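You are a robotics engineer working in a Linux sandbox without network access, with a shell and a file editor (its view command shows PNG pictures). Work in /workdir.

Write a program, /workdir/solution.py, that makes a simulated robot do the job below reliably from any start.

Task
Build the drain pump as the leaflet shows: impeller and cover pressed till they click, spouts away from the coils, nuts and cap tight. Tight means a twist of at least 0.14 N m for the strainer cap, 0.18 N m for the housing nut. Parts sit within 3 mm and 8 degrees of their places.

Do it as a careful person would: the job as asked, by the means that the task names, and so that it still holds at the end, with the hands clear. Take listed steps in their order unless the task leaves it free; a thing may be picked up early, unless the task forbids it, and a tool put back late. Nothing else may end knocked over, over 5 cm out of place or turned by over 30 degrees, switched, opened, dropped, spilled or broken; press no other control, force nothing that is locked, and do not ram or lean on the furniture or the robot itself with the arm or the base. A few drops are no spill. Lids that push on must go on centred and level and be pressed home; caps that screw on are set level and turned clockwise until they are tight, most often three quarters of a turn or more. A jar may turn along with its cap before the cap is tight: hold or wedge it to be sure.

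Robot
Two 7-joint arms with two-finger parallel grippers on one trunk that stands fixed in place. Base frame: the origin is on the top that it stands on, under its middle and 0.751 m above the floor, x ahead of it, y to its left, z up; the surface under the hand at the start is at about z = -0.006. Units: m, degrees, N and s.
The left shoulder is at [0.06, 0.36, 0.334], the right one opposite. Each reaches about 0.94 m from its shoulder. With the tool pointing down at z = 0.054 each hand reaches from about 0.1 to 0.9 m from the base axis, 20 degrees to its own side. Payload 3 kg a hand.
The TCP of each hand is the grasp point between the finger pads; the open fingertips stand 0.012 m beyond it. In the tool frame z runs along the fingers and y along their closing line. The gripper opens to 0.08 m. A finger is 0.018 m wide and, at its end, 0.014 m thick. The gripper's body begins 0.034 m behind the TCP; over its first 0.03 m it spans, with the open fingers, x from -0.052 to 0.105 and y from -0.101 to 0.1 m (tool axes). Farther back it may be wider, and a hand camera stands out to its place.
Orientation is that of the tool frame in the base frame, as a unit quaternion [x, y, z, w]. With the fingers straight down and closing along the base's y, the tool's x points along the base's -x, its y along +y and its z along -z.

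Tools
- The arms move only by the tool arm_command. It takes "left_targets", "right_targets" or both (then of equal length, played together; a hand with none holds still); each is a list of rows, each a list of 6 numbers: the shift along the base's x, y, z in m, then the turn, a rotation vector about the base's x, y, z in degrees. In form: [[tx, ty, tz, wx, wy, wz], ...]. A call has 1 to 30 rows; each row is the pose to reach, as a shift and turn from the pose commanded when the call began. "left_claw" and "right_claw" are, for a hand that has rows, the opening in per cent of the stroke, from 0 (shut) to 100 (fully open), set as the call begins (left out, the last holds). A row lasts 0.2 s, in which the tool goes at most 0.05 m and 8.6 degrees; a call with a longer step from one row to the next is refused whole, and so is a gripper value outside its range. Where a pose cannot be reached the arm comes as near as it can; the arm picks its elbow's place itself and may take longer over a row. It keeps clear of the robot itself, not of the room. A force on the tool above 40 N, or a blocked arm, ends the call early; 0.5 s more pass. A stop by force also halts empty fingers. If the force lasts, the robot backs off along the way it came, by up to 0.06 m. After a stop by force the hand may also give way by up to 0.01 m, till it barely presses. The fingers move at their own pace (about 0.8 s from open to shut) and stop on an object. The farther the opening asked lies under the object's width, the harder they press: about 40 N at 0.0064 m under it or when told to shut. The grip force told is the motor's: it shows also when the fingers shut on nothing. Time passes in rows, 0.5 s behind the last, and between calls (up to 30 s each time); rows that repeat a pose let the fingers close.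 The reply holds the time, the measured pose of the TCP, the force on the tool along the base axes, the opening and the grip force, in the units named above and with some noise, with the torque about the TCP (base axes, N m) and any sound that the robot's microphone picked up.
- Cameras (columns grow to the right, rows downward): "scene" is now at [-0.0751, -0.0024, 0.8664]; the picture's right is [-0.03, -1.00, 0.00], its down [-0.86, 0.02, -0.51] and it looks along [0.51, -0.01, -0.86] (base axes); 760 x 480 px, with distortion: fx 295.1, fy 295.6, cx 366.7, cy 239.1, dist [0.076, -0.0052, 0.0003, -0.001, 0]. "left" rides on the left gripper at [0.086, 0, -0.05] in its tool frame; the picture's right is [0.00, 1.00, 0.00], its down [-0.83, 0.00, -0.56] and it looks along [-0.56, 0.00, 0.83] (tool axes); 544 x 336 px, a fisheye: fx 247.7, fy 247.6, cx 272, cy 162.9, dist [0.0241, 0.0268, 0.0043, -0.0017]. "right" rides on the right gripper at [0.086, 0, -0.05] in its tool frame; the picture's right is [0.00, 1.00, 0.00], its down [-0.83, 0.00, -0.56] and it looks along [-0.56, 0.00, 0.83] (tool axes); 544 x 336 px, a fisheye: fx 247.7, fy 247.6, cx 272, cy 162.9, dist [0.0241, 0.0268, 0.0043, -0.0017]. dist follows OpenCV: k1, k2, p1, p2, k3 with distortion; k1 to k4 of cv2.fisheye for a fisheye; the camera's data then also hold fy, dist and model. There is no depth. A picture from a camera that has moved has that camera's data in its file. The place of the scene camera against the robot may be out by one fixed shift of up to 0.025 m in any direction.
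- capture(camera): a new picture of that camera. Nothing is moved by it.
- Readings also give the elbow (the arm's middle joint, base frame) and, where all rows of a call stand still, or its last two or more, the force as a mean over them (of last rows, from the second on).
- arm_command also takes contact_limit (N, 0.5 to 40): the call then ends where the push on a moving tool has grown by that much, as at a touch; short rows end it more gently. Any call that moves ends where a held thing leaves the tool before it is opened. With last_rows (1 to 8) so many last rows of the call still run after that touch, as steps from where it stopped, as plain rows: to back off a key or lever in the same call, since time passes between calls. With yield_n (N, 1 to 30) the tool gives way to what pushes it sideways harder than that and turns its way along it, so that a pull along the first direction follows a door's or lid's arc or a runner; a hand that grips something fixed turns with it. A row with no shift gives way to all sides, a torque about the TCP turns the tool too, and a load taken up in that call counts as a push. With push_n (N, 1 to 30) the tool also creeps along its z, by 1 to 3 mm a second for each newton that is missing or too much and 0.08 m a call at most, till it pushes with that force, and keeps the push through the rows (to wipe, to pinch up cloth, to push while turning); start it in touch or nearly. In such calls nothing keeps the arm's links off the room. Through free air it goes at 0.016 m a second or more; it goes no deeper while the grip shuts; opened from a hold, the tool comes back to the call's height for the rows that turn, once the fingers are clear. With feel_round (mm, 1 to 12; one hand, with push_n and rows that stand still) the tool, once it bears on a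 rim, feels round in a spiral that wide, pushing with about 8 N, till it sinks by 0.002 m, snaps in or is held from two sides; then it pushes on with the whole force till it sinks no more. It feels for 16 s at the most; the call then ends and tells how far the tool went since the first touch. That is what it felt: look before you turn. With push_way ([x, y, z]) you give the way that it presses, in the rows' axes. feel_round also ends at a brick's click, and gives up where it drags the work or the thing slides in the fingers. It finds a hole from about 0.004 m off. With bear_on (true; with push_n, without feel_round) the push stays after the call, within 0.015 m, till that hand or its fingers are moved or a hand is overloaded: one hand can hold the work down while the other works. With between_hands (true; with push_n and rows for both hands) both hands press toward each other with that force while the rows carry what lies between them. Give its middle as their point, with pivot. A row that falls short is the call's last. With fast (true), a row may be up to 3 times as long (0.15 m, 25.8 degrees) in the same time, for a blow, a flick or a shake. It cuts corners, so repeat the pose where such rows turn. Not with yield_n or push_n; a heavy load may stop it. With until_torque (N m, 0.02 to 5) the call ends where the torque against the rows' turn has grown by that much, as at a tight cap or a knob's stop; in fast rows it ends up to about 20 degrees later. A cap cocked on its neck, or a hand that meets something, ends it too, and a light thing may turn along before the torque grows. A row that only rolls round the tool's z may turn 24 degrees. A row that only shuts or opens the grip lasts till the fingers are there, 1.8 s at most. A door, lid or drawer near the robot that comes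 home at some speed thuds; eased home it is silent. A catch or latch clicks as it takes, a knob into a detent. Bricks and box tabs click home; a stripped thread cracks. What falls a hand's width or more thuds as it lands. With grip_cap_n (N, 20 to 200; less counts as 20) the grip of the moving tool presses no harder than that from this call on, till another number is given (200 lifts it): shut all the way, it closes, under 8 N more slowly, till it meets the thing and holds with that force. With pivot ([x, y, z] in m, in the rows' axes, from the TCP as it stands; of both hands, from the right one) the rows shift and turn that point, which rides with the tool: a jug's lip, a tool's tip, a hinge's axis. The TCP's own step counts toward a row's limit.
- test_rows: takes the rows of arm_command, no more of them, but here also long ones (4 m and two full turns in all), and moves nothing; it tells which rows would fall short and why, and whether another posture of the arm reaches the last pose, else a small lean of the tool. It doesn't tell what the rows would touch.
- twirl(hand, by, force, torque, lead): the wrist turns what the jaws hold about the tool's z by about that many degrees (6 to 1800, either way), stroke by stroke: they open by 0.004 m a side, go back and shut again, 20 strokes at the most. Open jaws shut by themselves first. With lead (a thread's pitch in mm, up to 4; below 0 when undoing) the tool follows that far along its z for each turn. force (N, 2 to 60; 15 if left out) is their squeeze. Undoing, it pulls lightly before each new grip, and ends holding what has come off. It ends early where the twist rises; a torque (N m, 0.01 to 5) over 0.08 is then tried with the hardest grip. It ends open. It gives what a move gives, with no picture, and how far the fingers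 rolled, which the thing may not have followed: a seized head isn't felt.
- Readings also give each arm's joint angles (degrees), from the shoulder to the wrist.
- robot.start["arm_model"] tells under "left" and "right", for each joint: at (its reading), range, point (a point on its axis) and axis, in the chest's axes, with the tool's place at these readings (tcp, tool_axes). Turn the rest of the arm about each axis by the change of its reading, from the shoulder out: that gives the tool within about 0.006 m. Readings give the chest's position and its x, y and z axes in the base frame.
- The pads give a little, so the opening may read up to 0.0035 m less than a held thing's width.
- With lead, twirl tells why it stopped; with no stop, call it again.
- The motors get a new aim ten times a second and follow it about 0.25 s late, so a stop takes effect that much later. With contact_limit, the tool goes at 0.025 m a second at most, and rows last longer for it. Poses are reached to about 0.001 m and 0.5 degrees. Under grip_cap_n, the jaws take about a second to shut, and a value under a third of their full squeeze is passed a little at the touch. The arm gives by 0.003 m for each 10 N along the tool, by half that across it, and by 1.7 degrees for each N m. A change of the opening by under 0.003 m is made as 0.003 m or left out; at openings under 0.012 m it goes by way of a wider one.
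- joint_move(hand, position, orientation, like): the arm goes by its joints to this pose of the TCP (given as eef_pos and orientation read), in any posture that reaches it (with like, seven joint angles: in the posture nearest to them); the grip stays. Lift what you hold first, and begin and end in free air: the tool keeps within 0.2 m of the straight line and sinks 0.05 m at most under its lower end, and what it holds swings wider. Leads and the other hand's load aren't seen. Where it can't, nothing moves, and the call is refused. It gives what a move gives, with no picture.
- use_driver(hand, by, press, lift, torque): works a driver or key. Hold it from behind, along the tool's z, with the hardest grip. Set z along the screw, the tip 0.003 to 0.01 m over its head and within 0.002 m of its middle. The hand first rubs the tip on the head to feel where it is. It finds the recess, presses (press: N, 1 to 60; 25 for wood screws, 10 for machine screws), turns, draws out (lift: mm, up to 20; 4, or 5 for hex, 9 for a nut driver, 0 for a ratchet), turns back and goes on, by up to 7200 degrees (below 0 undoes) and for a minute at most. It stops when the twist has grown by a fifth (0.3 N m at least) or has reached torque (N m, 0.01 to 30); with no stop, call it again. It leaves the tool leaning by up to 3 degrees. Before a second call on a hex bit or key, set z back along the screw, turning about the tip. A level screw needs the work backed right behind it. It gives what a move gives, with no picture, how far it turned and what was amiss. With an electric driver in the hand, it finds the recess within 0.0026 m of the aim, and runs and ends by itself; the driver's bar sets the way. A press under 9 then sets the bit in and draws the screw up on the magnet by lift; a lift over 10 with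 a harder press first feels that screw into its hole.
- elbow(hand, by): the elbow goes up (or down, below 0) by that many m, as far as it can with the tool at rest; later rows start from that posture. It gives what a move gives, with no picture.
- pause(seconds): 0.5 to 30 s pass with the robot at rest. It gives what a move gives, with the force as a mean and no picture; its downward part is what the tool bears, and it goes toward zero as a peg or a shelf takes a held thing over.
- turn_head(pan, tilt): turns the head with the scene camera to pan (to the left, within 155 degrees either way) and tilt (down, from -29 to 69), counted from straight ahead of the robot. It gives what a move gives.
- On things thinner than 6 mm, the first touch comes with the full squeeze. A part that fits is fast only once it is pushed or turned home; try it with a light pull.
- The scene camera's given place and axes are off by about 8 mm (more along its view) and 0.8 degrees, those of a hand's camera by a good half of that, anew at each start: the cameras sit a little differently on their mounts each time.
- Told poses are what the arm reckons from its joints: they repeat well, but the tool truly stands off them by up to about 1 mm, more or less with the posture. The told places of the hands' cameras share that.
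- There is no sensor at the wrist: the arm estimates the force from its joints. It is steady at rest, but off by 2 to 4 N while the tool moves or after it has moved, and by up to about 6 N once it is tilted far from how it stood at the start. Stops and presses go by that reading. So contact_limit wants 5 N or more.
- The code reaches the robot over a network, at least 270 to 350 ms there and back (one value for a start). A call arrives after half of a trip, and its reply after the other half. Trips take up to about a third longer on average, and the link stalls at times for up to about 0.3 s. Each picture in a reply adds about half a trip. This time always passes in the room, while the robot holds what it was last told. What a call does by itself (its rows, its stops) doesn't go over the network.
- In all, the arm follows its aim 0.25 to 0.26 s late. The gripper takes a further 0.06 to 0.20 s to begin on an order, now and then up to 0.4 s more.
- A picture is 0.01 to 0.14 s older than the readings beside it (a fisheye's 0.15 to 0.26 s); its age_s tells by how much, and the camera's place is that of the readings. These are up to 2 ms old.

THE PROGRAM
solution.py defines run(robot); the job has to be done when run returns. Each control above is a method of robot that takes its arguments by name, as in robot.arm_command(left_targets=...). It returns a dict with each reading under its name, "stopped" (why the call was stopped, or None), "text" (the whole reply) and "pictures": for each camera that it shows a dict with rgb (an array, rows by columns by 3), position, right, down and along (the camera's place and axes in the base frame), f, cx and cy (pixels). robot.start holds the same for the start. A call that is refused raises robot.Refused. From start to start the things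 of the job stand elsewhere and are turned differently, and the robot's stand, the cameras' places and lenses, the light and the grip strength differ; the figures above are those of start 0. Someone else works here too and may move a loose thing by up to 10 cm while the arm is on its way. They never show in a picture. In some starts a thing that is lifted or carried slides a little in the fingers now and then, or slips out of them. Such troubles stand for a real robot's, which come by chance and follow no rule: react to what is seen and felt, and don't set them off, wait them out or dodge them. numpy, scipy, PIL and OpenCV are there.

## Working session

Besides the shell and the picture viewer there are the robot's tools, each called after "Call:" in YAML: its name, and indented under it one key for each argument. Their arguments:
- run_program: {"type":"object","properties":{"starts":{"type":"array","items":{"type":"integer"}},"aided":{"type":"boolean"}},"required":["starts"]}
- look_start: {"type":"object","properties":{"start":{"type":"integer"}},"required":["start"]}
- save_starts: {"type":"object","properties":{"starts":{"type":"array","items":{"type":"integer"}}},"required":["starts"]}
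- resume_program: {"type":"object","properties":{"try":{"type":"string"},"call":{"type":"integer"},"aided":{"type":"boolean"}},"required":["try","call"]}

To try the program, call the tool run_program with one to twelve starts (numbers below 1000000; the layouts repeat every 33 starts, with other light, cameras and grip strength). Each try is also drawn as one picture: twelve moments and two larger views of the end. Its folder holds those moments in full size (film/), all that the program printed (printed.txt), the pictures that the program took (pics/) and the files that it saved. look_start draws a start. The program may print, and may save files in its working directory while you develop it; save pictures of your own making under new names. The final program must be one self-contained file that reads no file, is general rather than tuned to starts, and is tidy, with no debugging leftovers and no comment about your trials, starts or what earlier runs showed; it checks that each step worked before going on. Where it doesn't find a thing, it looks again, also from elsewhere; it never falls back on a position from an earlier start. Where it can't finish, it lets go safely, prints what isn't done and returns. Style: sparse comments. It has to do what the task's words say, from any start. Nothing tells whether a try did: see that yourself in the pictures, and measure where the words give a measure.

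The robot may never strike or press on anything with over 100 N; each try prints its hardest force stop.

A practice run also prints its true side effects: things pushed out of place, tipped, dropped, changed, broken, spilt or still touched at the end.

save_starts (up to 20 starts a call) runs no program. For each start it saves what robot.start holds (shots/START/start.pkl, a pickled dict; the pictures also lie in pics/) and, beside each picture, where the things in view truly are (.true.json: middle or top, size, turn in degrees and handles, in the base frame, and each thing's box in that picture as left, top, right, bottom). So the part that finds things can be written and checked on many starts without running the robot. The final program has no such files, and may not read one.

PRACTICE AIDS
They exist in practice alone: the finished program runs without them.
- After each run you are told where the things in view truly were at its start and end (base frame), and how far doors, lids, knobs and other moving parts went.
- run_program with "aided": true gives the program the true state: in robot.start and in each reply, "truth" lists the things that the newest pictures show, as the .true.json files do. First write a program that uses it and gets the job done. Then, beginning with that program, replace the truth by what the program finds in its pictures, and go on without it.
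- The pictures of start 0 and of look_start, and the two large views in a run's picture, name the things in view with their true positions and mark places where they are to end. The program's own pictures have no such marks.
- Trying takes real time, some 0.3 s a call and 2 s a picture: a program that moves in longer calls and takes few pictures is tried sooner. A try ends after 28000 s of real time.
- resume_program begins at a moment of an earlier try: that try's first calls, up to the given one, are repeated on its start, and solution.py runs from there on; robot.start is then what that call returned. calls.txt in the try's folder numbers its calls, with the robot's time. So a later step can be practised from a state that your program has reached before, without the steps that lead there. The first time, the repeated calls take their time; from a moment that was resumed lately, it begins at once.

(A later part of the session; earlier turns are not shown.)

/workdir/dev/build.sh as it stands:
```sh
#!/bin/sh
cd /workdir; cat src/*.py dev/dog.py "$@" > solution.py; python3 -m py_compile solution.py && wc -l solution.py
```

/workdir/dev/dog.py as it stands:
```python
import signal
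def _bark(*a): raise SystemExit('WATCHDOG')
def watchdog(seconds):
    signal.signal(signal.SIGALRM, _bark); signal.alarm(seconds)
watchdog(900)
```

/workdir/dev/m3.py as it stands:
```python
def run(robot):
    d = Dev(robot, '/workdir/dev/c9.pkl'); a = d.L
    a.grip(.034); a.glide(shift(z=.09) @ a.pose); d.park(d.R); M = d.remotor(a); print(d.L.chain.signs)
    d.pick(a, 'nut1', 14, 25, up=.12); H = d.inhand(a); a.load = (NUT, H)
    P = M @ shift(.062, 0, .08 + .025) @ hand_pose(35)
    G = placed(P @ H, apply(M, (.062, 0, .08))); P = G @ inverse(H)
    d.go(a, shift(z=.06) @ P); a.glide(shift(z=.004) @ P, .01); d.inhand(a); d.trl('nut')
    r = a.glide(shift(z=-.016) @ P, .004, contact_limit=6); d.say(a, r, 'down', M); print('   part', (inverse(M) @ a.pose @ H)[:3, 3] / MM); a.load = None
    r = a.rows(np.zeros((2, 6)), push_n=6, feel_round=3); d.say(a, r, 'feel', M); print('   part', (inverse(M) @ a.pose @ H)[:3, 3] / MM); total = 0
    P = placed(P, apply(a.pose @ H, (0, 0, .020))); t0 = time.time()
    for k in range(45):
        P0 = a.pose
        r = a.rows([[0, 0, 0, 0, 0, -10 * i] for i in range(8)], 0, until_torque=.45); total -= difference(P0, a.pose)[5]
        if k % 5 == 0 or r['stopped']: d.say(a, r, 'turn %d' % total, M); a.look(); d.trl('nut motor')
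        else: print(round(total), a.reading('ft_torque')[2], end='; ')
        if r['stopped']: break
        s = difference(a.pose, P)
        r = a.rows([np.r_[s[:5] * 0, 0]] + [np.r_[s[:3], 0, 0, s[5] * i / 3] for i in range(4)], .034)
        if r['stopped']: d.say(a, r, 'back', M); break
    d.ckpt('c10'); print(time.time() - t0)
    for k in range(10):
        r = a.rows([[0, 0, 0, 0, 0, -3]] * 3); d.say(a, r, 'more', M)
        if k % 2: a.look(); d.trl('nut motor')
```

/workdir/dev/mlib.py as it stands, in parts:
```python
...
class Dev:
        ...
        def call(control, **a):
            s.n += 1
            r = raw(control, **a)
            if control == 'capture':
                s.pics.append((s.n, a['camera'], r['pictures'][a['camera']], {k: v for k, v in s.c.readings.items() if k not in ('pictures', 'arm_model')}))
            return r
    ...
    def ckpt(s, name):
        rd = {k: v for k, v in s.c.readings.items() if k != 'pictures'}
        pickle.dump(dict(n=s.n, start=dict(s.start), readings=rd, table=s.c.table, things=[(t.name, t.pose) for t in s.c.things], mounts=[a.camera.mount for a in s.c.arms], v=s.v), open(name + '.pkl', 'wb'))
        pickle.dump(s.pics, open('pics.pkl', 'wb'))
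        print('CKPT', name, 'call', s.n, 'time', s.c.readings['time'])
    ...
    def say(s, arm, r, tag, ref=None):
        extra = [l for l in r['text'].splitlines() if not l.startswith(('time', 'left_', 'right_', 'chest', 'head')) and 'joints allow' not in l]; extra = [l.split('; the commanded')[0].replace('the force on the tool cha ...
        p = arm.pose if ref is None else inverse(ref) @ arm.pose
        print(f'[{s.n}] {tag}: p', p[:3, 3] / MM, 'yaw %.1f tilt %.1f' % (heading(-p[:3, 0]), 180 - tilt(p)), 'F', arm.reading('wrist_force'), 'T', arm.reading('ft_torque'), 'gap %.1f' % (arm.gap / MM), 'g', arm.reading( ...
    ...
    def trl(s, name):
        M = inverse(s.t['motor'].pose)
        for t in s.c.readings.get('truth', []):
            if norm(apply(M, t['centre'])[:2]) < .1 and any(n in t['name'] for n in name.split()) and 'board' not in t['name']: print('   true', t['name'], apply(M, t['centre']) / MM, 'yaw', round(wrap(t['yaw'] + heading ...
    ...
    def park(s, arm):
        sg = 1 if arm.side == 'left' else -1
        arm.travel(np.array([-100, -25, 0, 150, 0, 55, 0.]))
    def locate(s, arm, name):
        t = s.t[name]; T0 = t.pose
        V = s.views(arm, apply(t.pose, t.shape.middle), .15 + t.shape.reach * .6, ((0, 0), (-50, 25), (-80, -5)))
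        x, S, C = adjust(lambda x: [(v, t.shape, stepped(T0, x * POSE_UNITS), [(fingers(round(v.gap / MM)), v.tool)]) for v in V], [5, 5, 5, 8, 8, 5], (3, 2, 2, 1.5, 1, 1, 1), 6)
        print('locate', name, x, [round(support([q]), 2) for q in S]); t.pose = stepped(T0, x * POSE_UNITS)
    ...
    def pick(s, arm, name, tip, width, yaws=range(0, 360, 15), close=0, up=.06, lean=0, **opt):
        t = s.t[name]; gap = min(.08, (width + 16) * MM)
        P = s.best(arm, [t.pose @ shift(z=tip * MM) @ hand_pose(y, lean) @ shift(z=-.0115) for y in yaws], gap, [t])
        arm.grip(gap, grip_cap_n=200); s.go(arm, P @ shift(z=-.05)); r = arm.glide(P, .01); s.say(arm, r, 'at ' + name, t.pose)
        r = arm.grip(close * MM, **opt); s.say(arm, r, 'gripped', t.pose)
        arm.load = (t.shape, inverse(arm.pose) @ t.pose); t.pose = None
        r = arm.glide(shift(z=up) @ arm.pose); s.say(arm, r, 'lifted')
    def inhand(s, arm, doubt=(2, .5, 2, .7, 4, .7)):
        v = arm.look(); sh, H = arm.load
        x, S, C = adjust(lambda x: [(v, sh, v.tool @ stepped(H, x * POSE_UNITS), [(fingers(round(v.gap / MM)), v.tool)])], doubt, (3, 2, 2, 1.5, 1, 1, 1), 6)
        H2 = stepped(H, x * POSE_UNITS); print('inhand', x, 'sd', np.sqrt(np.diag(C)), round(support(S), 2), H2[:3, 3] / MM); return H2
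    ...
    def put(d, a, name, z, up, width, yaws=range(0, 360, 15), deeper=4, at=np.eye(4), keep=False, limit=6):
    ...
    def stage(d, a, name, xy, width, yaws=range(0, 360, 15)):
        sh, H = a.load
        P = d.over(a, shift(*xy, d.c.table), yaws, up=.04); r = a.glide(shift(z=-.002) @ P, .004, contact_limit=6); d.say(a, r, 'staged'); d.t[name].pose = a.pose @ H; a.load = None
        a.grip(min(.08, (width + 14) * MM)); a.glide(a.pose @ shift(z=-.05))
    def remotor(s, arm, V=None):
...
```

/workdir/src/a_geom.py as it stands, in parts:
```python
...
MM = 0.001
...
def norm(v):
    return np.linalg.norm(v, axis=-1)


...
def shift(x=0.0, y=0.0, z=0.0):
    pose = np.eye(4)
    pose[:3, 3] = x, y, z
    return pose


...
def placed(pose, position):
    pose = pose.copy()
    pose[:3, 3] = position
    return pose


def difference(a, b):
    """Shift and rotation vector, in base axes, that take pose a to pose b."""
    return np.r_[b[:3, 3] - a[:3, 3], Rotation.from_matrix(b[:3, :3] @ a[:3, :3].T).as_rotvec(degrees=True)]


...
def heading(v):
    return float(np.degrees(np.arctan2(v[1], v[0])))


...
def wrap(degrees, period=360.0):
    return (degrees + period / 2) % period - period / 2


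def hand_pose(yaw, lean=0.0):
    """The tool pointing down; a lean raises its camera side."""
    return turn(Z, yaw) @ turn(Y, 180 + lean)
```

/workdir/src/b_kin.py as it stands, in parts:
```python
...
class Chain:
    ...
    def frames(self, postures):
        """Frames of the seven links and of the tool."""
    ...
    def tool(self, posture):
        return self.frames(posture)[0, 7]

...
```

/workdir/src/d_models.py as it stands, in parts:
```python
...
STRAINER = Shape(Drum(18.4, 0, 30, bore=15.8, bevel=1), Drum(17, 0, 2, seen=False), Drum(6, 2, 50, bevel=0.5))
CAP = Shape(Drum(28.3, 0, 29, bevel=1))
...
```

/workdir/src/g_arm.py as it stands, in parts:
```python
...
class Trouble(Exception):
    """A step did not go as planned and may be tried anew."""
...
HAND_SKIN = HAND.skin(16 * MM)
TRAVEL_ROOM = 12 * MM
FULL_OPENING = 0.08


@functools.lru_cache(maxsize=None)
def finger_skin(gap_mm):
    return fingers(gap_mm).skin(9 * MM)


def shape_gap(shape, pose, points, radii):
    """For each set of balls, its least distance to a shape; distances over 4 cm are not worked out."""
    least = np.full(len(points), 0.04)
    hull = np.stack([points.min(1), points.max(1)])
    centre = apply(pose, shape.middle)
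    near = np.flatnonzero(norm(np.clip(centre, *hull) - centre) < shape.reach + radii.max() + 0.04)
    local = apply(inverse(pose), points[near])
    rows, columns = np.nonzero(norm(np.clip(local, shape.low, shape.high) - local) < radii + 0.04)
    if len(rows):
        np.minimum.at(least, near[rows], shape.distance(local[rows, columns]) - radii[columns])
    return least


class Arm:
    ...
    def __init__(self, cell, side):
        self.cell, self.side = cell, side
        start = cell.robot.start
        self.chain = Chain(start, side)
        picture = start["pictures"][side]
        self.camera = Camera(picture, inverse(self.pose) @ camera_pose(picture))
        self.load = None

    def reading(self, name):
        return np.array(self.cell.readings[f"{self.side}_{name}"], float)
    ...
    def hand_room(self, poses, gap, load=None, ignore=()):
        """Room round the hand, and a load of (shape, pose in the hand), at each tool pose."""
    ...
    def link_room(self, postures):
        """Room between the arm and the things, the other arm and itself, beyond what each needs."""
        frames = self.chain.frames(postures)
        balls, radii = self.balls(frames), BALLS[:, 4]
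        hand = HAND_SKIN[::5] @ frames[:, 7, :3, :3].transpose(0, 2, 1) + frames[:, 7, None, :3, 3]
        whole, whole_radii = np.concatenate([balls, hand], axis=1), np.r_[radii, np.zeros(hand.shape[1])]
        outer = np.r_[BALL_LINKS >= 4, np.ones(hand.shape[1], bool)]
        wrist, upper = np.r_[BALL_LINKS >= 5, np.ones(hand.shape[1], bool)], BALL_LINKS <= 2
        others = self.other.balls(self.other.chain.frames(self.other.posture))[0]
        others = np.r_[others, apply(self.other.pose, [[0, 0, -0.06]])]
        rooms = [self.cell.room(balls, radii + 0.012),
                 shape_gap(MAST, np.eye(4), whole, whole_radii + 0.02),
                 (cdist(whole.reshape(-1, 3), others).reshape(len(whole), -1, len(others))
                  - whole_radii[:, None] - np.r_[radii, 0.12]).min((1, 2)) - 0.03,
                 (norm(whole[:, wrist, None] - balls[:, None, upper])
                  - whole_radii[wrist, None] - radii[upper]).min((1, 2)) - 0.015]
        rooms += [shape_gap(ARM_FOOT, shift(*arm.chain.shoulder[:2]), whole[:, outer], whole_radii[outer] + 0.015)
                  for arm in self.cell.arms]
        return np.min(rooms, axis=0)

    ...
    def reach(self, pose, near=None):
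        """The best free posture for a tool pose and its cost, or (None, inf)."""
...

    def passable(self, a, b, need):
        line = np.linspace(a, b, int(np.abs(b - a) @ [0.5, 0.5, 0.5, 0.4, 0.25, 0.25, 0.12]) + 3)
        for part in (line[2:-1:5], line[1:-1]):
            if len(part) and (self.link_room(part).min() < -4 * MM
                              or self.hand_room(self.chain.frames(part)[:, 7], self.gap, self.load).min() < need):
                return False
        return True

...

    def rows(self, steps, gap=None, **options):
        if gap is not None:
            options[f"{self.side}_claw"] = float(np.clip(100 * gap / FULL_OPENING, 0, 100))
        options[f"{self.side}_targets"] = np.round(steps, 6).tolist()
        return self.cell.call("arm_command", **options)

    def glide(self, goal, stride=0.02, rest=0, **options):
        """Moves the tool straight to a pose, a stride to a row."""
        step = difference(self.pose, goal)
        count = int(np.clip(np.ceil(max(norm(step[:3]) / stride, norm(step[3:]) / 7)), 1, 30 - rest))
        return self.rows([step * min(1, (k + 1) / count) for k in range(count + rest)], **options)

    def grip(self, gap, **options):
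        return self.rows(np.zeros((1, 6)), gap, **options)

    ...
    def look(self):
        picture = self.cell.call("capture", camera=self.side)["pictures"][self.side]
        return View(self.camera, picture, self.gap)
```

```bash
cd /workdir && cat runs/022_start24/printed.txt | tr -s ' ' | grep -v 'nut \[-6' | cut -c1-250 | head -36
```

```text
remotor [ 2.26 4.4 -0.03 -0. -0. 1.08] 0.61
[-1. 1. -1. -1. -1. -1. -1.]
[362] at nut1: p [-0.25 0.44 25.67] yaw 164.6 tilt 0.1 F [ 0.2 -1.3 0. ] T [-0.04 0.3 0.09] gap 40.9 g 0.1 []
[363] gripped: p [-0.25 0.44 25.17] yaw 164.6 tilt 0.1 F [ 0.1 -1.4 0. ] T [-0.01 0.3 0.09] gap 24.5 g 30.3 []
[364] lifted: p [159.6 0.1 142.8] yaw 179.9 tilt 0.9 F [-0.4 -1.1 -1.8] T [ 0.02 0.15 -0.03] gap 24.5 g 30.3 []
inhand [ 0.38 -0.11 -1.28 0.12 -2.11 0. ] sd [0.63 0.19 0.36 0.56 0.83 0.7 ] 0.63 [ 0.7 0.28 23.89]
Traceback (most recent call last):
 File "solution.py", line 953, in run
 d.go(a, shift(z=.06) @ P); a.glide(shift(z=.004) @ P, .01); d.inhand(a); d.trl('nut')
 ~~~~^^^^^^^^^^^^^^^^^^^^^
 File "solution.py", line 864, in go
 arm.travel(q)
 ~~~~~~~~~~^^^
 File "solution.py", line 742, in travel
 for posture in self.route(goal):
 ~~~~~~~~~~^^^^^^
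 File "solution.py", line 739, in route
 raise Trouble("no free way for the arm")
<run_path>.Trouble: no free way for the arm
```

```bash
cd /workdir && python3 - <<'E'
p='dev/m3.py'; s=open(p).read()
s=s.replace("d.pick(a, 'nut1', 14, 25, up=.12)","d.pick(a, 'nut1', 14, 25, yaws=(-100,), up=.15)")
open(p,'w').write(s)
E
dev/build.sh dev/mlib.py dev/m3.py
```

```text
969 solution.py
```

Call:
resume_program:
  try: "runs/018_start24"
  call: 349
  aided: true

```text
start 24: the program crashed; ended at 617 s after 9 calls; force stops 0; side effects: none; picture: runs/023_start24/film.png
truly, at the start (base frame, m): pump motor middle [0.286, -0.199, 0.037], turned -129.0 degrees; magnet rotor middle [0.423, 0.193, 0.03], turned -109.0 degrees; brass bearing middle [0.172, 0.083, 0.003], turned -73.0 degrees; red pump seal middle [0.211, 0.024, 0.01], turned 84.0 degrees; pump housing middle [0.477, -0.394, 0.044], turned 3.0 degrees; blue strainer middle [0.353, -0.023, 0.03], turned -162.0 degrees; white impeller middle [0.448, -0.031, 0.014], turned 158.0 degrees; strainer cap middle [0.35, -0.412, 0.02], turned -88.0 degrees; housing nut middle [0.252, -0.514, 0.016], turned -88.0 degrees; housing nut middle [0.237, -0.562, 0.008], turned -61.0 degrees; yellow terminal cover middle [0.269, 0.103, 0.014], turned 178.0 degrees; pump leaflet middle [0.653, -0.142, 0.13], turned -83.0 degrees; housing board middle [0.361, -0.458, 0.001], turned -80.0 degrees; rotor board middle [0.329, 0.051, 0.007], turned -88.0 degrees
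truly, at the end (base frame, m): pump motor middle [0.288, -0.195, 0.037], turned -129.0 degrees; pump housing middle [0.31, -0.214, 0.096], turned -128.0 degrees; blue strainer middle [0.353, -0.023, 0.03], turned -162.0 degrees; white impeller middle [0.297, -0.203, 0.08], turned 127.0 degrees; strainer cap middle [0.35, -0.412, 0.02], turned -88.0 degrees; housing nut middle [0.161, 0.0, 0.008], turned 16.0 degrees; housing nut middle [0.336, -0.154, 0.077], turned -12.0 degrees; yellow terminal cover middle [0.269, 0.103, 0.014], turned 178.0 degrees; housing board middle [0.361, -0.458, 0.001], turned -80.0 degrees; rotor board middle [0.329, 0.051, 0.007], turned -88.0 degrees; pump leaflet middle [0.653, -0.142, 0.13], turned -83.0 degrees
remotor [ 2.05  4.41 -0.02 -0.   -0.    0.79] 0.6
[-1.  1. -1. -1. -1. -1. -1.]
Traceback (most recent call last):
  File "solution.py", line 950, in run
    d.pick(a, 'nut1', 14, 25, yaws=(-100,), up=.15); H = d.inhand(a); a.load = (NUT, H)
    ~~~~~~^^^^^^^^^^^^^^^^^^^^^^^^^^^^^^^^^^^^^^^^^
  File "solution.py", line 912, in pick
    P = s.best(arm, [t.pose @ shift(z=tip * MM) @ hand_pose(y, lean) @ shift(z=-.0115) for y in yaws], gap, [t])
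  File "solution.py", line 909, in best
    return poses[min(out)[1]]
                 ~~~^^^^^
ValueError: min() iterable argument is empty
```

```bash
cd /workdir && cat runs/023_start24/printed.txt | tr -s ' ' | grep -v 'nut \[-6' | cut -c1-250 | head -36
```

```text
remotor [ 2.05 4.41 -0.02 -0. -0. 0.79] 0.6
[-1. 1. -1. -1. -1. -1. -1.]
Traceback (most recent call last):
 File "solution.py", line 950, in run
 d.pick(a, 'nut1', 14, 25, yaws=(-100,), up=.15); H = d.inhand(a); a.load = (NUT, H)
 ~~~~~~^^^^^^^^^^^^^^^^^^^^^^^^^^^^^^^^^^^^^^^^^
 File "solution.py", line 912, in pick
 P = s.best(arm, [t.pose @ shift(z=tip * MM) @ hand_pose(y, lean) @ shift(z=-.0115) for y in yaws], gap, [t])
 File "solution.py", line 909, in best
 return poses[min(out)[1]]
 ~~~^^^^^
ValueError: min() iterable argument is empty
```

```bash
cd /workdir && python3 - <<'E'
p='src/g_arm.py'; s=open(p).read()
a=s.index("    def passable("); b=s.index("    def rows(")
s=s[:a]+'''    def advance(self, a, b, need):
        """How far, as a share, the joints can move evenly from one posture toward another."""
        line = joint_line(a, b)
        for first in range(1, len(line), 12):
            part = line[first:first + 12]
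            blocked = self.hand_room(self.chain.frames(part)[:, 7], self.gap, self.load) < need[0]
            blocked |= self.link_room(part) < need[1]
            if blocked.any():
                return max(first + blocked.argmax() - 3, 0) / (len(line) - 1)
        return 1

    def route(self, goal):
        """Postures between which the joints can move evenly without touching anything (RRT-Connect)."""
        ends = np.array([self.posture, goal])
        room = self.hand_room(self.chain.frames(ends)[:, 7], self.gap, self.load).min()
        need = min(TRAVEL_ROOM, 0.7 * room - MM, room - MM), min(self.link_room(ends).min(), 0) - 3 * MM
        if self.advance(*ends, need) == 1:
            return [goal]
        trees = [ends[:1]], [ends[1:]]
        for k in range(200):
            share = np.clip(self.random.uniform(-0.3, 1.3), 0, 1)
            via = self.random.normal(RAISED, np.array([1, 1, 0.7, 1, 1, 1.5, 2]) * min(2 + k / 3, 20))
            via[[0, 6]] += (ends[0] + (ends[1] - ends[0]) * share)[[0, 6]]
            via, halves = np.clip(via, self.chain.low + 4, self.chain.high - 4), []
            for tree in trees[::1 - 2 * (k % 2)]:
                branch = min(tree, key=lambda path: np.abs(path[-1] - via) @ JOINT_SWEEP)
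                gone = self.advance(branch[-1], via, need)
                if not gone:
                    break
                via = branch[-1] + (via - branch[-1]) * gone
                tree.append(np.vstack([branch, via]))
                halves.append(gone)
            if halves[1:] == [1]:
                return self.straightened(np.vstack([trees[0][-1], trees[1][-1][-2::-1]]), need)
        raise Trouble("no free way for the arm")

    def straightened(self, path, need):
        if len(path) == 1:
            return []
        skip = next(k for k in range(len(path) - 1, 0, -1) if k == 1 or self.advance(path[0], path[k], need) == 1)
        return [path[skip]] + self.straightened(path[skip:], need)

    def travel(self, goal):
        for posture in self.route(goal):
            legs = int(np.abs(posture - self.posture)[:4].max() / 75) + 1
            for leg in np.linspace(self.posture, posture, legs + 1)[1:]:
                self.swing_to(leg)

    def swing_to(self, posture):
        """Moves by the joints, or, close to the robot's own body, along the same tool path in rows."""
        line, pose = joint_line(self.posture, posture), self.chain.tool(posture)
        if np.abs(posture - line[0]).max() < 0.3:
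            return
        try:
            if self.link_room(line).min() < 20 * MM:
                raise Trouble("too close for a joint move")
            reply = self.cell.call("joint_move", hand=self.side, position=pose[:3, 3].tolist(), like=posture.tolist(),
                                   orientation=Rotation.from_matrix(pose[:3, :3]).as_quat().tolist())
        except Trouble:
            reply = self.trace(self.chain.frames(np.linspace(line[0], posture, 4 * len(line)))[:, 7])
        if reply["stopped"] or norm(difference(self.pose, pose)[:3]) > 5 * MM:
            raise Trouble(f"the arm did not arrive: {reply['stopped']}")

    def trace(self, path):
        poses = [path[0]]
        for pose in path[1:-1]:
            step = difference(poses[-1], pose)
            if norm(step[:3]) > 0.03 or norm(step[3:]) > 5.5:
                poses.append(pose)
        poses = poses[1:] + [path[-1]]
        for first in range(0, len(poses), 20):
            steps = [difference(self.pose, pose).tolist() for pose in poses[first:first + 20]]
            if "fall short" in self.cell.call("test_rows", **{f"{self.side}_targets": steps})["text"]:
                raise Trouble("the way is out of reach")
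            reply = self.rows(steps)
            if reply["stopped"]:
                break
        return reply

'''+s[b:]
s=s.replace("FULL_OPENING = 0.08\n","""FULL_OPENING = 0.08
RAISED = np.array([0, -15, 0, 130, 0, 60, 0.0])
JOINT_SWEEP = np.array([0.5, 0.5, 0.5, 0.4, 0.25, 0.25, 0.14])


def joint_line(a, b):
    return np.linspace(a, b, int(np.abs(b - a) @ JOINT_SWEEP) + 3)
""")
s=s.replace("        self.load = None\n\n    def reading","        self.load, self.random = None, np.random.default_rng(0)\n\n    def reading")
s=s.replace("hand = HAND_SKIN[::5] @","hand = HAND_HULL @").replace("TRAVEL_ROOM = 12","HAND_HULL = HAND_SKIN[np.unique((HAND_SKIN @ (np.mgrid[-2:3, -2:3, -2:3].reshape(3, -1))).argmax(0))]\nTRAVEL_ROOM = 12")
s=s.replace("least = np.full(len(points), 0.04)","least = np.full(len(points), FAR)").replace("radii.max() + 0.04","radii.max() + FAR").replace("< radii + 0.04","< radii + FAR").replace("; distances over 4 cm are not worked out",", or FAR").replace("TRAVEL_ROOM = 12","FAR = 0.04\nTRAVEL_ROOM = 12")
open(p,'w').write(s)
p='dev/m3.py'; s=open(p).read()
s=s.replace("yaws=(-100,), ","")
open(p,'w').write(s)
E
cat > /tmp/t.py <<'E'
exec(open('/workdir/dev/load.py').read()); exec(open('/workdir/dev/mlib.py').read())
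d = Dev(types.SimpleNamespace(start={}), '/workdir/dev/c9.pkl'); a = d.L; print(len(HAND_HULL), len(HAND_SKIN))
def setq(a, q):
    d.c.readings[a.side + '_joint angles'] = q; T = a.chain.tool(q); d.c.readings[a.side + '_eef_pos'] = T[:3, 3]; d.c.readings[a.side + '_orientation'] = Rotation.from_matrix(T[:3, :3]).as_quat()
setq(d.R, np.array([-100, -25, 0, 150, 0, 55, 0.])); rng = np.random.default_rng(0); Q = []
for _ in range(200):
    P = placed(hand_pose(rng.uniform(0, 360), rng.uniform(-20, 45)), (rng.uniform(.05, .5), rng.uniform(-.25, .6), rng.uniform(.06, .15)))
    if a.hand_room(P, .03)[0] > .008:
        q, c = a.reach(P)
        if q is not None and c < 4: Q.append(q)
print(len(Q)); out = []
for q0, q1 in zip(Q[:50], Q[1:]):
    setq(a, q0); t = time.time()
    try: n = len(a.route(q1))
    except Trouble: n = -1; print(q0.round(), q1.round())
    out.append((n, round(time.time() - t, 2)))
print(out)
E
timeout 300 python3 /tmp/t.py; dev/build.sh dev/mlib.py dev/m3.py
```

```text
52 817
110
[(1, 0.08), (1, 0.11), (1, 0.04), (1, 0.04), (1, 0.07), (1, 0.09), (1, 0.07), (1, 0.05), (2, 0.31), (2, 0.28), (2, 0.2), (1, 0.05), (2, 0.29), (1, 0.04), (2, 0.3), (2, 1.29), (1, 0.1), (1, 0.1), (1, 0.15), (1, 0.09), (1, 0.09), (1, 0.1), (1, 0.08), (1, 0.05), (1, 0.07), (2, 0.19), (1, 0.08), (1, 0.05), (1, 0.13), (2, 0.54), (2, 0.81), (1, 0.08), (1, 0.08), (1, 0.09), (1, 0.05), (1, 0.04), (1, 0.07), (1, 0.08), (1, 0.05), (2, 0.25), (1, 0.07), (1, 0.08), (1, 0.09), (1, 0.07), (1, 0.17), (2, 0.24), (2, 0.12), (1, 0.11), (1, 0.11), (1, 0.05)]
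1003 solution.py
```

Call:
resume_program:
  try: "runs/018_start24"
  call: 349
  aided: true

```text
start 24: the program ran to its end; ended at 836 s after 111 calls; force stops 0; side effects: dp nut0 is still touched; picture: runs/024_start24/film.png
truly, at the start (base frame, m): pump motor middle [0.286, -0.199, 0.037], turned -129.0 degrees; magnet rotor middle [0.423, 0.193, 0.03], turned -109.0 degrees; brass bearing middle [0.172, 0.083, 0.003], turned -73.0 degrees; red pump seal middle [0.211, 0.024, 0.01], turned 84.0 degrees; pump housing middle [0.477, -0.394, 0.044], turned 3.0 degrees; blue strainer middle [0.353, -0.023, 0.03], turned -162.0 degrees; white impeller middle [0.448, -0.031, 0.014], turned 158.0 degrees; strainer cap middle [0.35, -0.412, 0.02], turned -88.0 degrees; housing nut middle [0.252, -0.514, 0.016], turned -88.0 degrees; housing nut middle [0.237, -0.562, 0.008], turned -61.0 degrees; yellow terminal cover middle [0.269, 0.103, 0.014], turned 178.0 degrees; pump leaflet middle [0.653, -0.142, 0.13], turned -83.0 degrees; housing board middle [0.361, -0.458, 0.001], turned -80.0 degrees; rotor board middle [0.329, 0.051, 0.007], turned -88.0 degrees
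truly, at the end (base frame, m): pump motor middle [0.286, -0.196, 0.037], turned -131.0 degrees; pump housing middle [0.308, -0.216, 0.096], turned -131.0 degrees; blue strainer middle [0.353, -0.023, 0.03], turned -162.0 degrees; strainer cap middle [0.35, -0.412, 0.02], turned -88.0 degrees; housing nut middle [0.255, -0.251, 0.074], turned 82.0 degrees; housing nut middle [0.336, -0.157, 0.077], turned -14.0 degrees; yellow terminal cover middle [0.269, 0.103, 0.014], turned 178.0 degrees; housing board middle [0.361, -0.458, 0.001], turned -80.0 degrees; rotor board middle [0.329, 0.051, 0.007], turned -88.0 degrees; pump leaflet middle [0.653, -0.142, 0.13], turned -83.0 degrees
5  40.35] yaw -1 tilt 0
   true housing nut [63.61 -2.22 77.44] yaw -109 tilt 0
   true housing nut [-60.39   2.51  80.22] yaw 115 tilt 0
[444] turn 2224: p [60.01 -0.43 92.93] yaw -6.5 tilt 0.5 F [-0.1 -1.7 -0.9] T [ 0.13  0.16 -0.18] gap 24.5 g 29.7 ['stopped in row 7 (left hand): the torque grew by the amount asked']
   true pump motor [  1.35 -12.35  40.35] yaw -1 tilt 0
   true housing nut [63.77 -0.82 77.43] yaw -142 tilt 0
   true housing nut [-60.39   2.51  80.22] yaw 116 tilt 0
CKPT c10 call 445 time 819.4
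392.5907907485962
[446] more: p [59.89 -0.28 92.93] yaw -8.6 tilt 0.4 F [-0.1 -1.1  0.1] T [0.28 0.3  0.13] gap 24.5 g 29.9 []
[447] more: p [59.84 -0.06 92.93] yaw -11.6 tilt 0.5 F [-0.1 -0.4  1.1] T [0.18 0.24 0.13] gap 24.5 g 30.1 []
   true pump motor [  1.35 -12.35  40.35] yaw -1 tilt 0
   true housing nut [63.77 -0.82 77.43] yaw -144 tilt 0
   true housing nut [-60.39   2.51  80.22] yaw 116 tilt 0
[449] more: p [59.78  0.02 92.93] yaw -14.4 tilt 0.5 F [ 2.  -1.8  1. ] T [0.24 0.34 0.32] gap 24.5 g 29.7 []
[450] more: p [60.    0.06 92.93] yaw -17.6 tilt 0.4 F [-0.4 -2.7 -0.3] T [0.21 0.23 0.32] gap 24.8 g 29.7 []
   true pump motor [  1.35 -12.35  40.35] yaw -1 tilt 0
   true housing nut [63.77 -0.82 77.43] yaw -148 tilt 0
   true housing nut [-60.39   2.51  80.22] yaw 116 tilt 0
[452] more: p [59.67  0.32 93.03] yaw -20.5 tilt 0.4 F [ 1.4 -1.5  0.7] T [0.09 0.34 0.2 ] gap 24.8 g 29.8 []
[453] more: p [59.67  0.32 93.03] yaw -23.8 tilt 0.4 F [ 0.7 -2.  -0.1] T [-0.09 -0.02  0.21] gap 24.8 g 29.5 []
   true pump motor [  1.35 -12.35  40.35] yaw -2 tilt 0
   true housing nut [64.39 -1.6  77.44] yaw -149 tilt 0
   true housing nut [-60.39   2.51  80.22] yaw 115 tilt 0
[455] more: p [59.98 -0.08 93.13] yaw -26.6 tilt 0.4 F [ 1.6 -2.8  0.7] T [0.09 0.16 0.18] gap 25.2 g 29.8 []
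[456] more: p [60.22  0.11 93.13] yaw -29.8 tilt 0.4 F [ 0.1 -2.1 -1.1] T [-0.29  0.16  0.13] gap 25.2 g 30.3 []
   true pump motor [  1.35 -12.35  40.35] yaw -2 tilt 0
   true housing nut [63.61 -2.22 77.44] yaw -149 tilt 0
   true housing nut [-59.76   1.72  80.22] yaw 115 tilt 0
[458] more: p [60.11  0.41 93.13] yaw -32.8 tilt 0.4 F [ 0.8 -1.2 -0.8] T [-0.36  0.07 -0.04] gap 25.2 g 30.4 []
[459] more: p [60.61  0.42 93.13] yaw -35.8 tilt 0.4 F [ 2.  -4.2 -0.7] T [-0.3   0.21  0.01] gap 24.8 g 30.7 []
   true pump motor [  1.35 -12.35  40.35] yaw -2 tilt 0
   true housing nut [64.24 -3.   77.44] yaw -149 tilt 0
   true housing nut [-59.76   1.72  80.22] yaw 115 tilt 0
```

```bash
cd /workdir && cat runs/024_start24/printed.txt | tr -s ' ' | grep -v 'nut \[-6' | cut -c1-250 | head -32 | tail -26
```

```text
inhand [ 0.53 -0.01 -0.18 0.03 0.31 0. ] sd [0.53 0.17 0.32 0.55 0.73 0.7 ] 0.66 [ 1.39 0.07 24.1 ]
 true housing nut [62.49 0.78 94.43] yaw -129 tilt 1
[373] down: p [63.1 0.51 97.63] yaw 35.2 tilt 0.1 F [ 0.3 -2.3 0.9] T [0.09 0.38 0.06] gap 24.5 g 29.9 ['stopped in row 5 (left hand): touch']
 part [62.36 0.13 73.35]
[374] feel: p [63.14 0.29 97.53] yaw 35.2 tilt 0.2 F [ 0.3 -2.3 0.8] T [0.01 0.32 0.1 ] gap 24.5 g 29.9 ['the left tool went since the first touch: [-0.0002, 0.0001, 0.0]', 'stopped in row 2 (left hand): it sank and bears again, or is held from two s
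 part [62.45 -0.09 73.25]
[375] turn 70: p [62.93 -0.4 97.23] yaw -35.1 tilt 0.4 F [-1.2 0.7 0.4] T [ 0.04 0.39 -0.03] gap 24.5 g 30.0 []
 true pump motor [ 0.56 -12.97 40.35] yaw 0 tilt 0
 true housing nut [62.36 -0.65 83.43] yaw 161 tilt 0
140 0.05; 211 0.09; 282 0.03; 352 0.06; [386] turn 423: p [62.07 -0.45 93.13] yaw -34.9 tilt 0.5 F [ 0.3 -6. 0.2] T [0.1 0.15 0.12] gap 25.2 g 30.2 []
 true pump motor [ 1.19 -13.76 40.35] yaw 0 tilt 0
 true housing nut [62.98 -1.43 82.43] yaw 168 tilt 0
494 0.07; 564 0.16; 635 0.06; 705 -0.03; [397] turn 775: p [61.93 -0.44 93.73] yaw -35.2 tilt 0.5 F [-0.4 -8.9 -0.3] T [0.06 0.29 0.06] gap 25.2 g 30.6 []
 true pump motor [ 1.97 -13.13 40.35] yaw -1 tilt 0
 true housing nut [63.61 -2.21 81.44] yaw -179 tilt 0
 true housing nut [-59.92 0.32 80.22] yaw 116 tilt 0
846 0.11; 917 0.04; 987 0.11; 1058 0.09; [408] turn 1128: p [62.18 -0.75 93.43] yaw -34.7 tilt 0.4 F [-2.1 -6.9 -0.5] T [-0.08 0.2 0.07] gap 24.5 g 30.0 []
 true pump motor [ 1.97 -13.13 40.35] yaw -1 tilt 0
 true housing nut [63.61 -2.22 80.44] yaw -169 tilt 0
1198 0.07; 1269 0.06; 1339 -0.02; 1410 0.11; [419] turn 1479: p [62.26 -1.33 93.23] yaw -34.9 tilt 0.5 F [-2.5 -7.8 0.2] T [-0.15 0.12 0.13] gap 25.2 g 30.2 []
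 true pump motor [ 1.97 -13.13 40.35] yaw -2 tilt 0
 true housing nut [64.23 -3. 79.44] yaw -158 tilt 0
 true housing nut [-59.14 0.94 80.22] yaw 115 tilt 0
1550 0.0; 1620 0.24; 1691 0.03; 1761 0.05; [430] turn 1831: p [61.87 -1. 92.43] yaw -34.9 tilt 0.5 F [-2.9 -5.2 -0.3] T [-0.18 0.13 0.08] gap 25.2 g 30.1 []
 true pump motor [ 1.35 -12.35 40.35] yaw -1 tilt 0
 true housing nut [63.61 -2.22 78.44] yaw -127 tilt 0
```

```bash
cd /workdir && cat > dev/m3.py <<'E'
watchdog(1500)
def run(robot):
    d = Dev(robot, '/workdir/dev/c9.pkl'); a = d.L
    a.grip(.034); a.glide(shift(z=.09) @ a.pose); d.park(a); a = d.R
    d.pick(a, 'cap', 12, 57, lean=15); a.load = (CAP, d.inhand(a)); d.stage(a, 'cap', (.46, -.13), 57); d.park(a); a = d.L
    M = d.remotor(a); d.locate(a, 'cap')
    d.pick(a, 'strainer', 38, 12, up=.08); a.load = (STRAINER, d.inhand(a)); d.put(a, 'strainer', 90, 58, 12)
    d.pick(a, 'cap', 12, 57, up=.08); a.load = (CAP, d.inhand(a)); H = a.load[1]; d.put(a, 'cap', 110, 48, 57, keep=True)
    d.ckpt('c11'); total = 0; P = a.pose
    for k in range(16):
        P0 = a.pose
        r = a.rows([[0, 0, 0, 0, 0, -10 * i] for i in range(10)], 0, until_torque=.5); total -= difference(P0, a.pose)[5]
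        d.say(a, r, 'turn %d' % total, M); a.look(); d.trl('cap motor')
        if r['stopped']: break
        mt = [t for t in d.c.readings['truth'] if 'housing' in t['name'] and 'pump' in t['name']]
        if mt and abs(wrap(mt[0]['yaw'] - heading(M[:3, 0]))) > 5: break
        s = difference(a.pose, P)
        r = a.rows([s * i / 4 for i in range(5)], .068)
    d.ckpt('c12')
    for k in range(6):
        r = a.rows([[0, 0, 0, 0, 0, -3]] * 3); d.say(a, r, 'more', M)
        if k % 2: a.look(); d.trl('cap motor')
E
dev/build.sh dev/mlib.py dev/m3.py
```

```text
1002 solution.py
```

Call:
resume_program:
  try: "runs/018_start24"
  call: 349
  aided: true

```text
start 24: the program ran to its end; ended at 762 s after 93 calls; force stops 0; side effects: dp cap is still touched; picture: runs/025_start24/film.png
truly, at the start (base frame, m): pump motor middle [0.286, -0.199, 0.037], turned -129.0 degrees; magnet rotor middle [0.423, 0.193, 0.03], turned -109.0 degrees; brass bearing middle [0.172, 0.083, 0.003], turned -73.0 degrees; red pump seal middle [0.211, 0.024, 0.01], turned 84.0 degrees; pump housing middle [0.477, -0.394, 0.044], turned 3.0 degrees; blue strainer middle [0.353, -0.023, 0.03], turned -162.0 degrees; white impeller middle [0.448, -0.031, 0.014], turned 158.0 degrees; strainer cap middle [0.35, -0.412, 0.02], turned -88.0 degrees; housing nut middle [0.252, -0.514, 0.016], turned -88.0 degrees; housing nut middle [0.237, -0.562, 0.008], turned -61.0 degrees; yellow terminal cover middle [0.269, 0.103, 0.014], turned 178.0 degrees; pump leaflet middle [0.653, -0.142, 0.13], turned -83.0 degrees; housing board middle [0.361, -0.458, 0.001], turned -80.0 degrees; rotor board middle [0.329, 0.051, 0.007], turned -88.0 degrees
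truly, at the end (base frame, m): pump motor middle [0.288, -0.195, 0.037], turned -129.0 degrees; pump housing middle [0.31, -0.214, 0.097], turned -129.0 degrees; strainer cap middle [0.297, -0.203, 0.138], turned -146.0 degrees; housing nut middle [0.161, 0.0, 0.008], turned 16.0 degrees; housing nut middle [0.336, -0.154, 0.077], turned -12.0 degrees; yellow terminal cover middle [0.269, 0.103, 0.014], turned 178.0 degrees; rotor board middle [0.329, 0.051, 0.007], turned -88.0 degrees; housing board middle [0.361, -0.458, 0.001], turned -80.0 degrees; pump leaflet middle [0.653, -0.142, 0.13], turned -83.0 degrees
0.25 161.03] yaw -105.7 tilt 2.8 F [-0.9 -1.7 -1.1] T [ 0.08  0.2  -0.15] gap 56.0 g 29.5 []
   true pump motor [ -0.01 -12.44  40.35] yaw 0 tilt 0
   true strainer cap [  1.2    0.42 144.33] yaw -16 tilt 0
[420] turn 541: p [  0.62   0.02 160.93] yaw -105.2 tilt 3.1 F [ 0.4 -0.4 -0.8] T [-0.01  0.26  0.1 ] gap 56.0 g 30.1 []
   true pump motor [ -0.01 -12.44  40.35] yaw 0 tilt 0
   true strainer cap [  0.42  -0.21 143.33] yaw -106 tilt 0
[423] turn 632: p [  0.7   -0.56 160.53] yaw -105.4 tilt 2.8 F [-0.5 -1.3  0.6] T [-0.1   0.23  0.12] gap 56.0 g 30.0 []
   true pump motor [ -0.01 -12.44  40.35] yaw 0 tilt 0
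   true strainer cap [  0.42  -0.21 143.33] yaw 164 tilt 0
[426] turn 722: p [  0.67   0.44 161.13] yaw -105.4 tilt 2.9 F [-0.9 -2.  -1.3] T [-0.02  0.18 -0.04] gap 56.0 g 29.7 []
   true pump motor [ -0.01 -12.44  40.35] yaw 0 tilt 0
   true strainer cap [  0.42  -0.21 142.33] yaw 74 tilt 0
[429] turn 813: p [  0.94  -0.37 160.43] yaw -104.9 tilt 2.6 F [-0.7 -1.4 -1.3] T [-0.05  0.13  0.2 ] gap 56.0 g 29.7 []
   true pump motor [ -0.01 -12.44  40.35] yaw 0 tilt 0
   true strainer cap [  0.42  -0.21 141.33] yaw -16 tilt 0
[432] turn 832: p [  0.31   0.41 161.13] yaw -35.0 tilt 2.9 F [ 0.2 -1.9 -0.8] T [0.03 0.11 0.1 ] gap 54.9 g 27.0 ['stopped in row 4 (left hand): the torque grew by the amount asked']
   true pump motor [ -0.01 -12.44  40.35] yaw 0 tilt 0
   true strainer cap [  1.2    0.42 141.33] yaw -15 tilt 0
CKPT c12 call 433 time 751.5
[434] more: p [  0.25   0.49 161.13] yaw -37.1 tilt 2.8 F [ 0.6 -2.7 -1.1] T [0.14 0.26 0.33] gap 54.9 g 26.9 []
[435] more: p [ -0.     0.8  161.23] yaw -39.3 tilt 2.7 F [ 0.1 -2.3 -1. ] T [0.03 0.29 0.73] gap 55.3 g 27.7 []
   true pump motor [ -0.01 -12.44  40.35] yaw 0 tilt 0
   true strainer cap [  1.2    0.42 141.33] yaw -17 tilt 0
[437] more: p [ -0.07   0.88 161.33] yaw -42.6 tilt 2.6 F [-0.3 -1.6 -0.1] T [-0.08  0.27  0.71] gap 55.6 g 29.4 []
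[438] more: p [ -0.02   0.66 161.33] yaw -45.5 tilt 2.7 F [-0.4 -3.6  0.1] T [0.17 0.14 0.61] gap 55.6 g 29.4 []
   true pump motor [ -0.01 -12.44  40.35] yaw 0 tilt 0
   true strainer cap [  1.05  -0.99 141.33] yaw -17 tilt 0
[440] more: p [  0.19   0.57 161.33] yaw -48.9 tilt 2.8 F [-1.6 -2.1 -0.7] T [ 0.18 -0.03  0.48] gap 55.6 g 29.4 []
[441] more: p [  0.06   0.72 161.33] yaw -52.0 tilt 2.8 F [-0.9 -2.6 -0.9] T [0.05 0.06 0.55] gap 55.6 g 28.6 []
   true pump motor [ -0.01 -12.44  40.35] yaw 0 tilt 0
   true strainer cap [  0.42  -0.21 141.33] yaw -17 tilt 0
```

```bash
cd /workdir && cat runs/025_start24/printed.txt | tr -s ' ' | grep -v 'lifted\|] at ' | cut -c1-200 | head -36
```

```text
[359] gripped: p [ 1.49 2.8 22.25] yaw 75.0 tilt 15.3 F [-0.6 -2.4 1.4] T [0.26 0.02 0.06] gap 55.6 g 30.4 []
inhand [-1. -0.49 -0.48 -0.26 -1.2 -0.07] sd [0.27 0.13 0.42 0.42 0.4 0.68] 0.67 [-3.89 0.27 21.8 ]
[363] staged: p [ 461.8 -129.8 19.1] yaw 14.9 tilt 16.5 F [-0.8 -1.9 1. ] T [ 0.26 -0.13 0.12] gap 55.6 g 29.6 ['stopped in row 11 (right hand): touch']
remotor [ 2.17 4.12 -0.03 -0. -0. 0.64] 0.61
locate cap [-0.31 -0.36 -1.54 -0.82 0.64 0.01] [0.8, 0.77, 0.8]
[383] gripped: p [ 0.19 0.33 49.1 ] yaw 30.1 tilt 0.2 F [ 0. -1.4 0.5] T [-0.01 0.23 0.19] gap 10.9 g 29.5 []
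inhand [-1.47 -0.02 -0.17 0.05 -0.86 0. ] sd [0.25 0.13 0.33 0.31 0.51 0.7 ] 0.74 [-1.31 -0.12 48.93]
inhand [ 0.46 -0.1 0.21 -0.09 1.36 -0. ] sd [0.26 0.14 0.35 0.31 0.53 0.7 ] 0.69 [-0.85 -0.1 49.14]
 true blue strainer [ -1.04 0.01 173.33] yaw -44 tilt 1
[389] down: p [ -0.53 0.34 187.13] yaw -14.6 tilt 1.1 F [-0.1 -2.2 0.1] T [0.09 0.16 0.05] gap 10.9 g 29.8 ['stopped in row 5 (left hand): touch']
 part [ -0.14 0.41 138.18]
 true blue strainer [ -1.65 0.77 163.32] yaw -44 tilt 2
[391] open: p [ -0.51 0.48 187.03] yaw -14.6 tilt 0.9 F [-0.2 -2.1 -0.5] T [-0.06 0.06 0.03] gap 22.0 g 0.1 []
 true blue strainer [ 6.49 -2.98 156.34] yaw -46 tilt 19
[397] gripped: p [-0.45 0.9 23.67] yaw -60.3 tilt 0.3 F [-0.2 -2.1 0.1] T [0.13 0.2 0.09] gap 56.3 g 30.0 []
inhand [ 0.95 0.33 -2.67 -0.06 -2.57 -0. ] sd [0.22 0.14 0.3 0.42 0.5 0.7 ] 0.66 [-0.18 0.33 21. ]
inhand [-0.31 0.25 0.14 0.29 -1.46 0.02] sd [0.2 0.12 0.3 0.33 0.41 0.7 ] 0.69 [-0.48 0.25 21.14]
 true strainer cap [ 0.37 -0.15 171.33] yaw 45 tilt 3
[403] down: p [ 0.75 -0.14 160.83] yaw -15.4 tilt 2.8 F [-0.8 0.2 0.4] T [-0.24 0.16 0.03] gap 56.3 g 29.7 ['stopped in row 6 (left hand): touch']
 part [ -0.1 0.01 139.85]
 true strainer cap [ 0.4 -0.18 153.33] yaw 45 tilt 1
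CKPT c11 call 404 time 698.2
[405] turn 89: p [ 1.03 -0.17 161.43] yaw -105.1 tilt 2.9 F [ 0.4 -1.9 0.2] T [0.02 0.17 0.08] gap 56.3 g 29.7 []
 true pump motor [ -0.01 -12.44 40.35] yaw 0 tilt 0
 true strainer cap [ 1.18 0.44 154.33] yaw -45 tilt 1
[408] turn 180: p [ 0.44 0.25 160.53] yaw -105.5 tilt 3.1 F [-0.7 -0.9 0.5] T [-0.13 0.05 0. ] gap 56.3 g 29.9 []
 true pump motor [ -0.01 -12.44 40.35] yaw 0 tilt 0
 true strainer cap [ -0.37 -0.82 147.33] yaw -106 tilt 0
[411] turn 270: p [ 0.64 -0.48 160.73] yaw -105.2 tilt 2.7 F [-0.8 0. -0.3] T [-0.14 0.35 0.05] gap 56.0 g 30.0 []
 true pump motor [ -0.01 -12.44 40.35] yaw 0 tilt 0
 true strainer cap [ 1.2 0.42 145.33] yaw 164 tilt 0
[414] turn 360: p [ 0.91 -0.01 160.83] yaw -105.3 tilt 2.8 F [-0.7 -0.4 -0.9] T [-0.23 0.21 0.09] gap 56.0 g 30.3 []
 true pump motor [ -0.01 -12.44 40.35] yaw 0 tilt 0
 true strainer cap [ 0.42 -0.2 145.33] yaw 74 tilt 0
[417] turn 451: p [ 1.09 -0.25 161.03] yaw -105.7 tilt 2.8 F [-0.9 -1.7 -1.1] T [ 0.08 0.2 -0.15] gap 56.0 g 29.5 []
 true pump motor [ -0.01 -12.44 40.35] yaw 0 tilt 0
```

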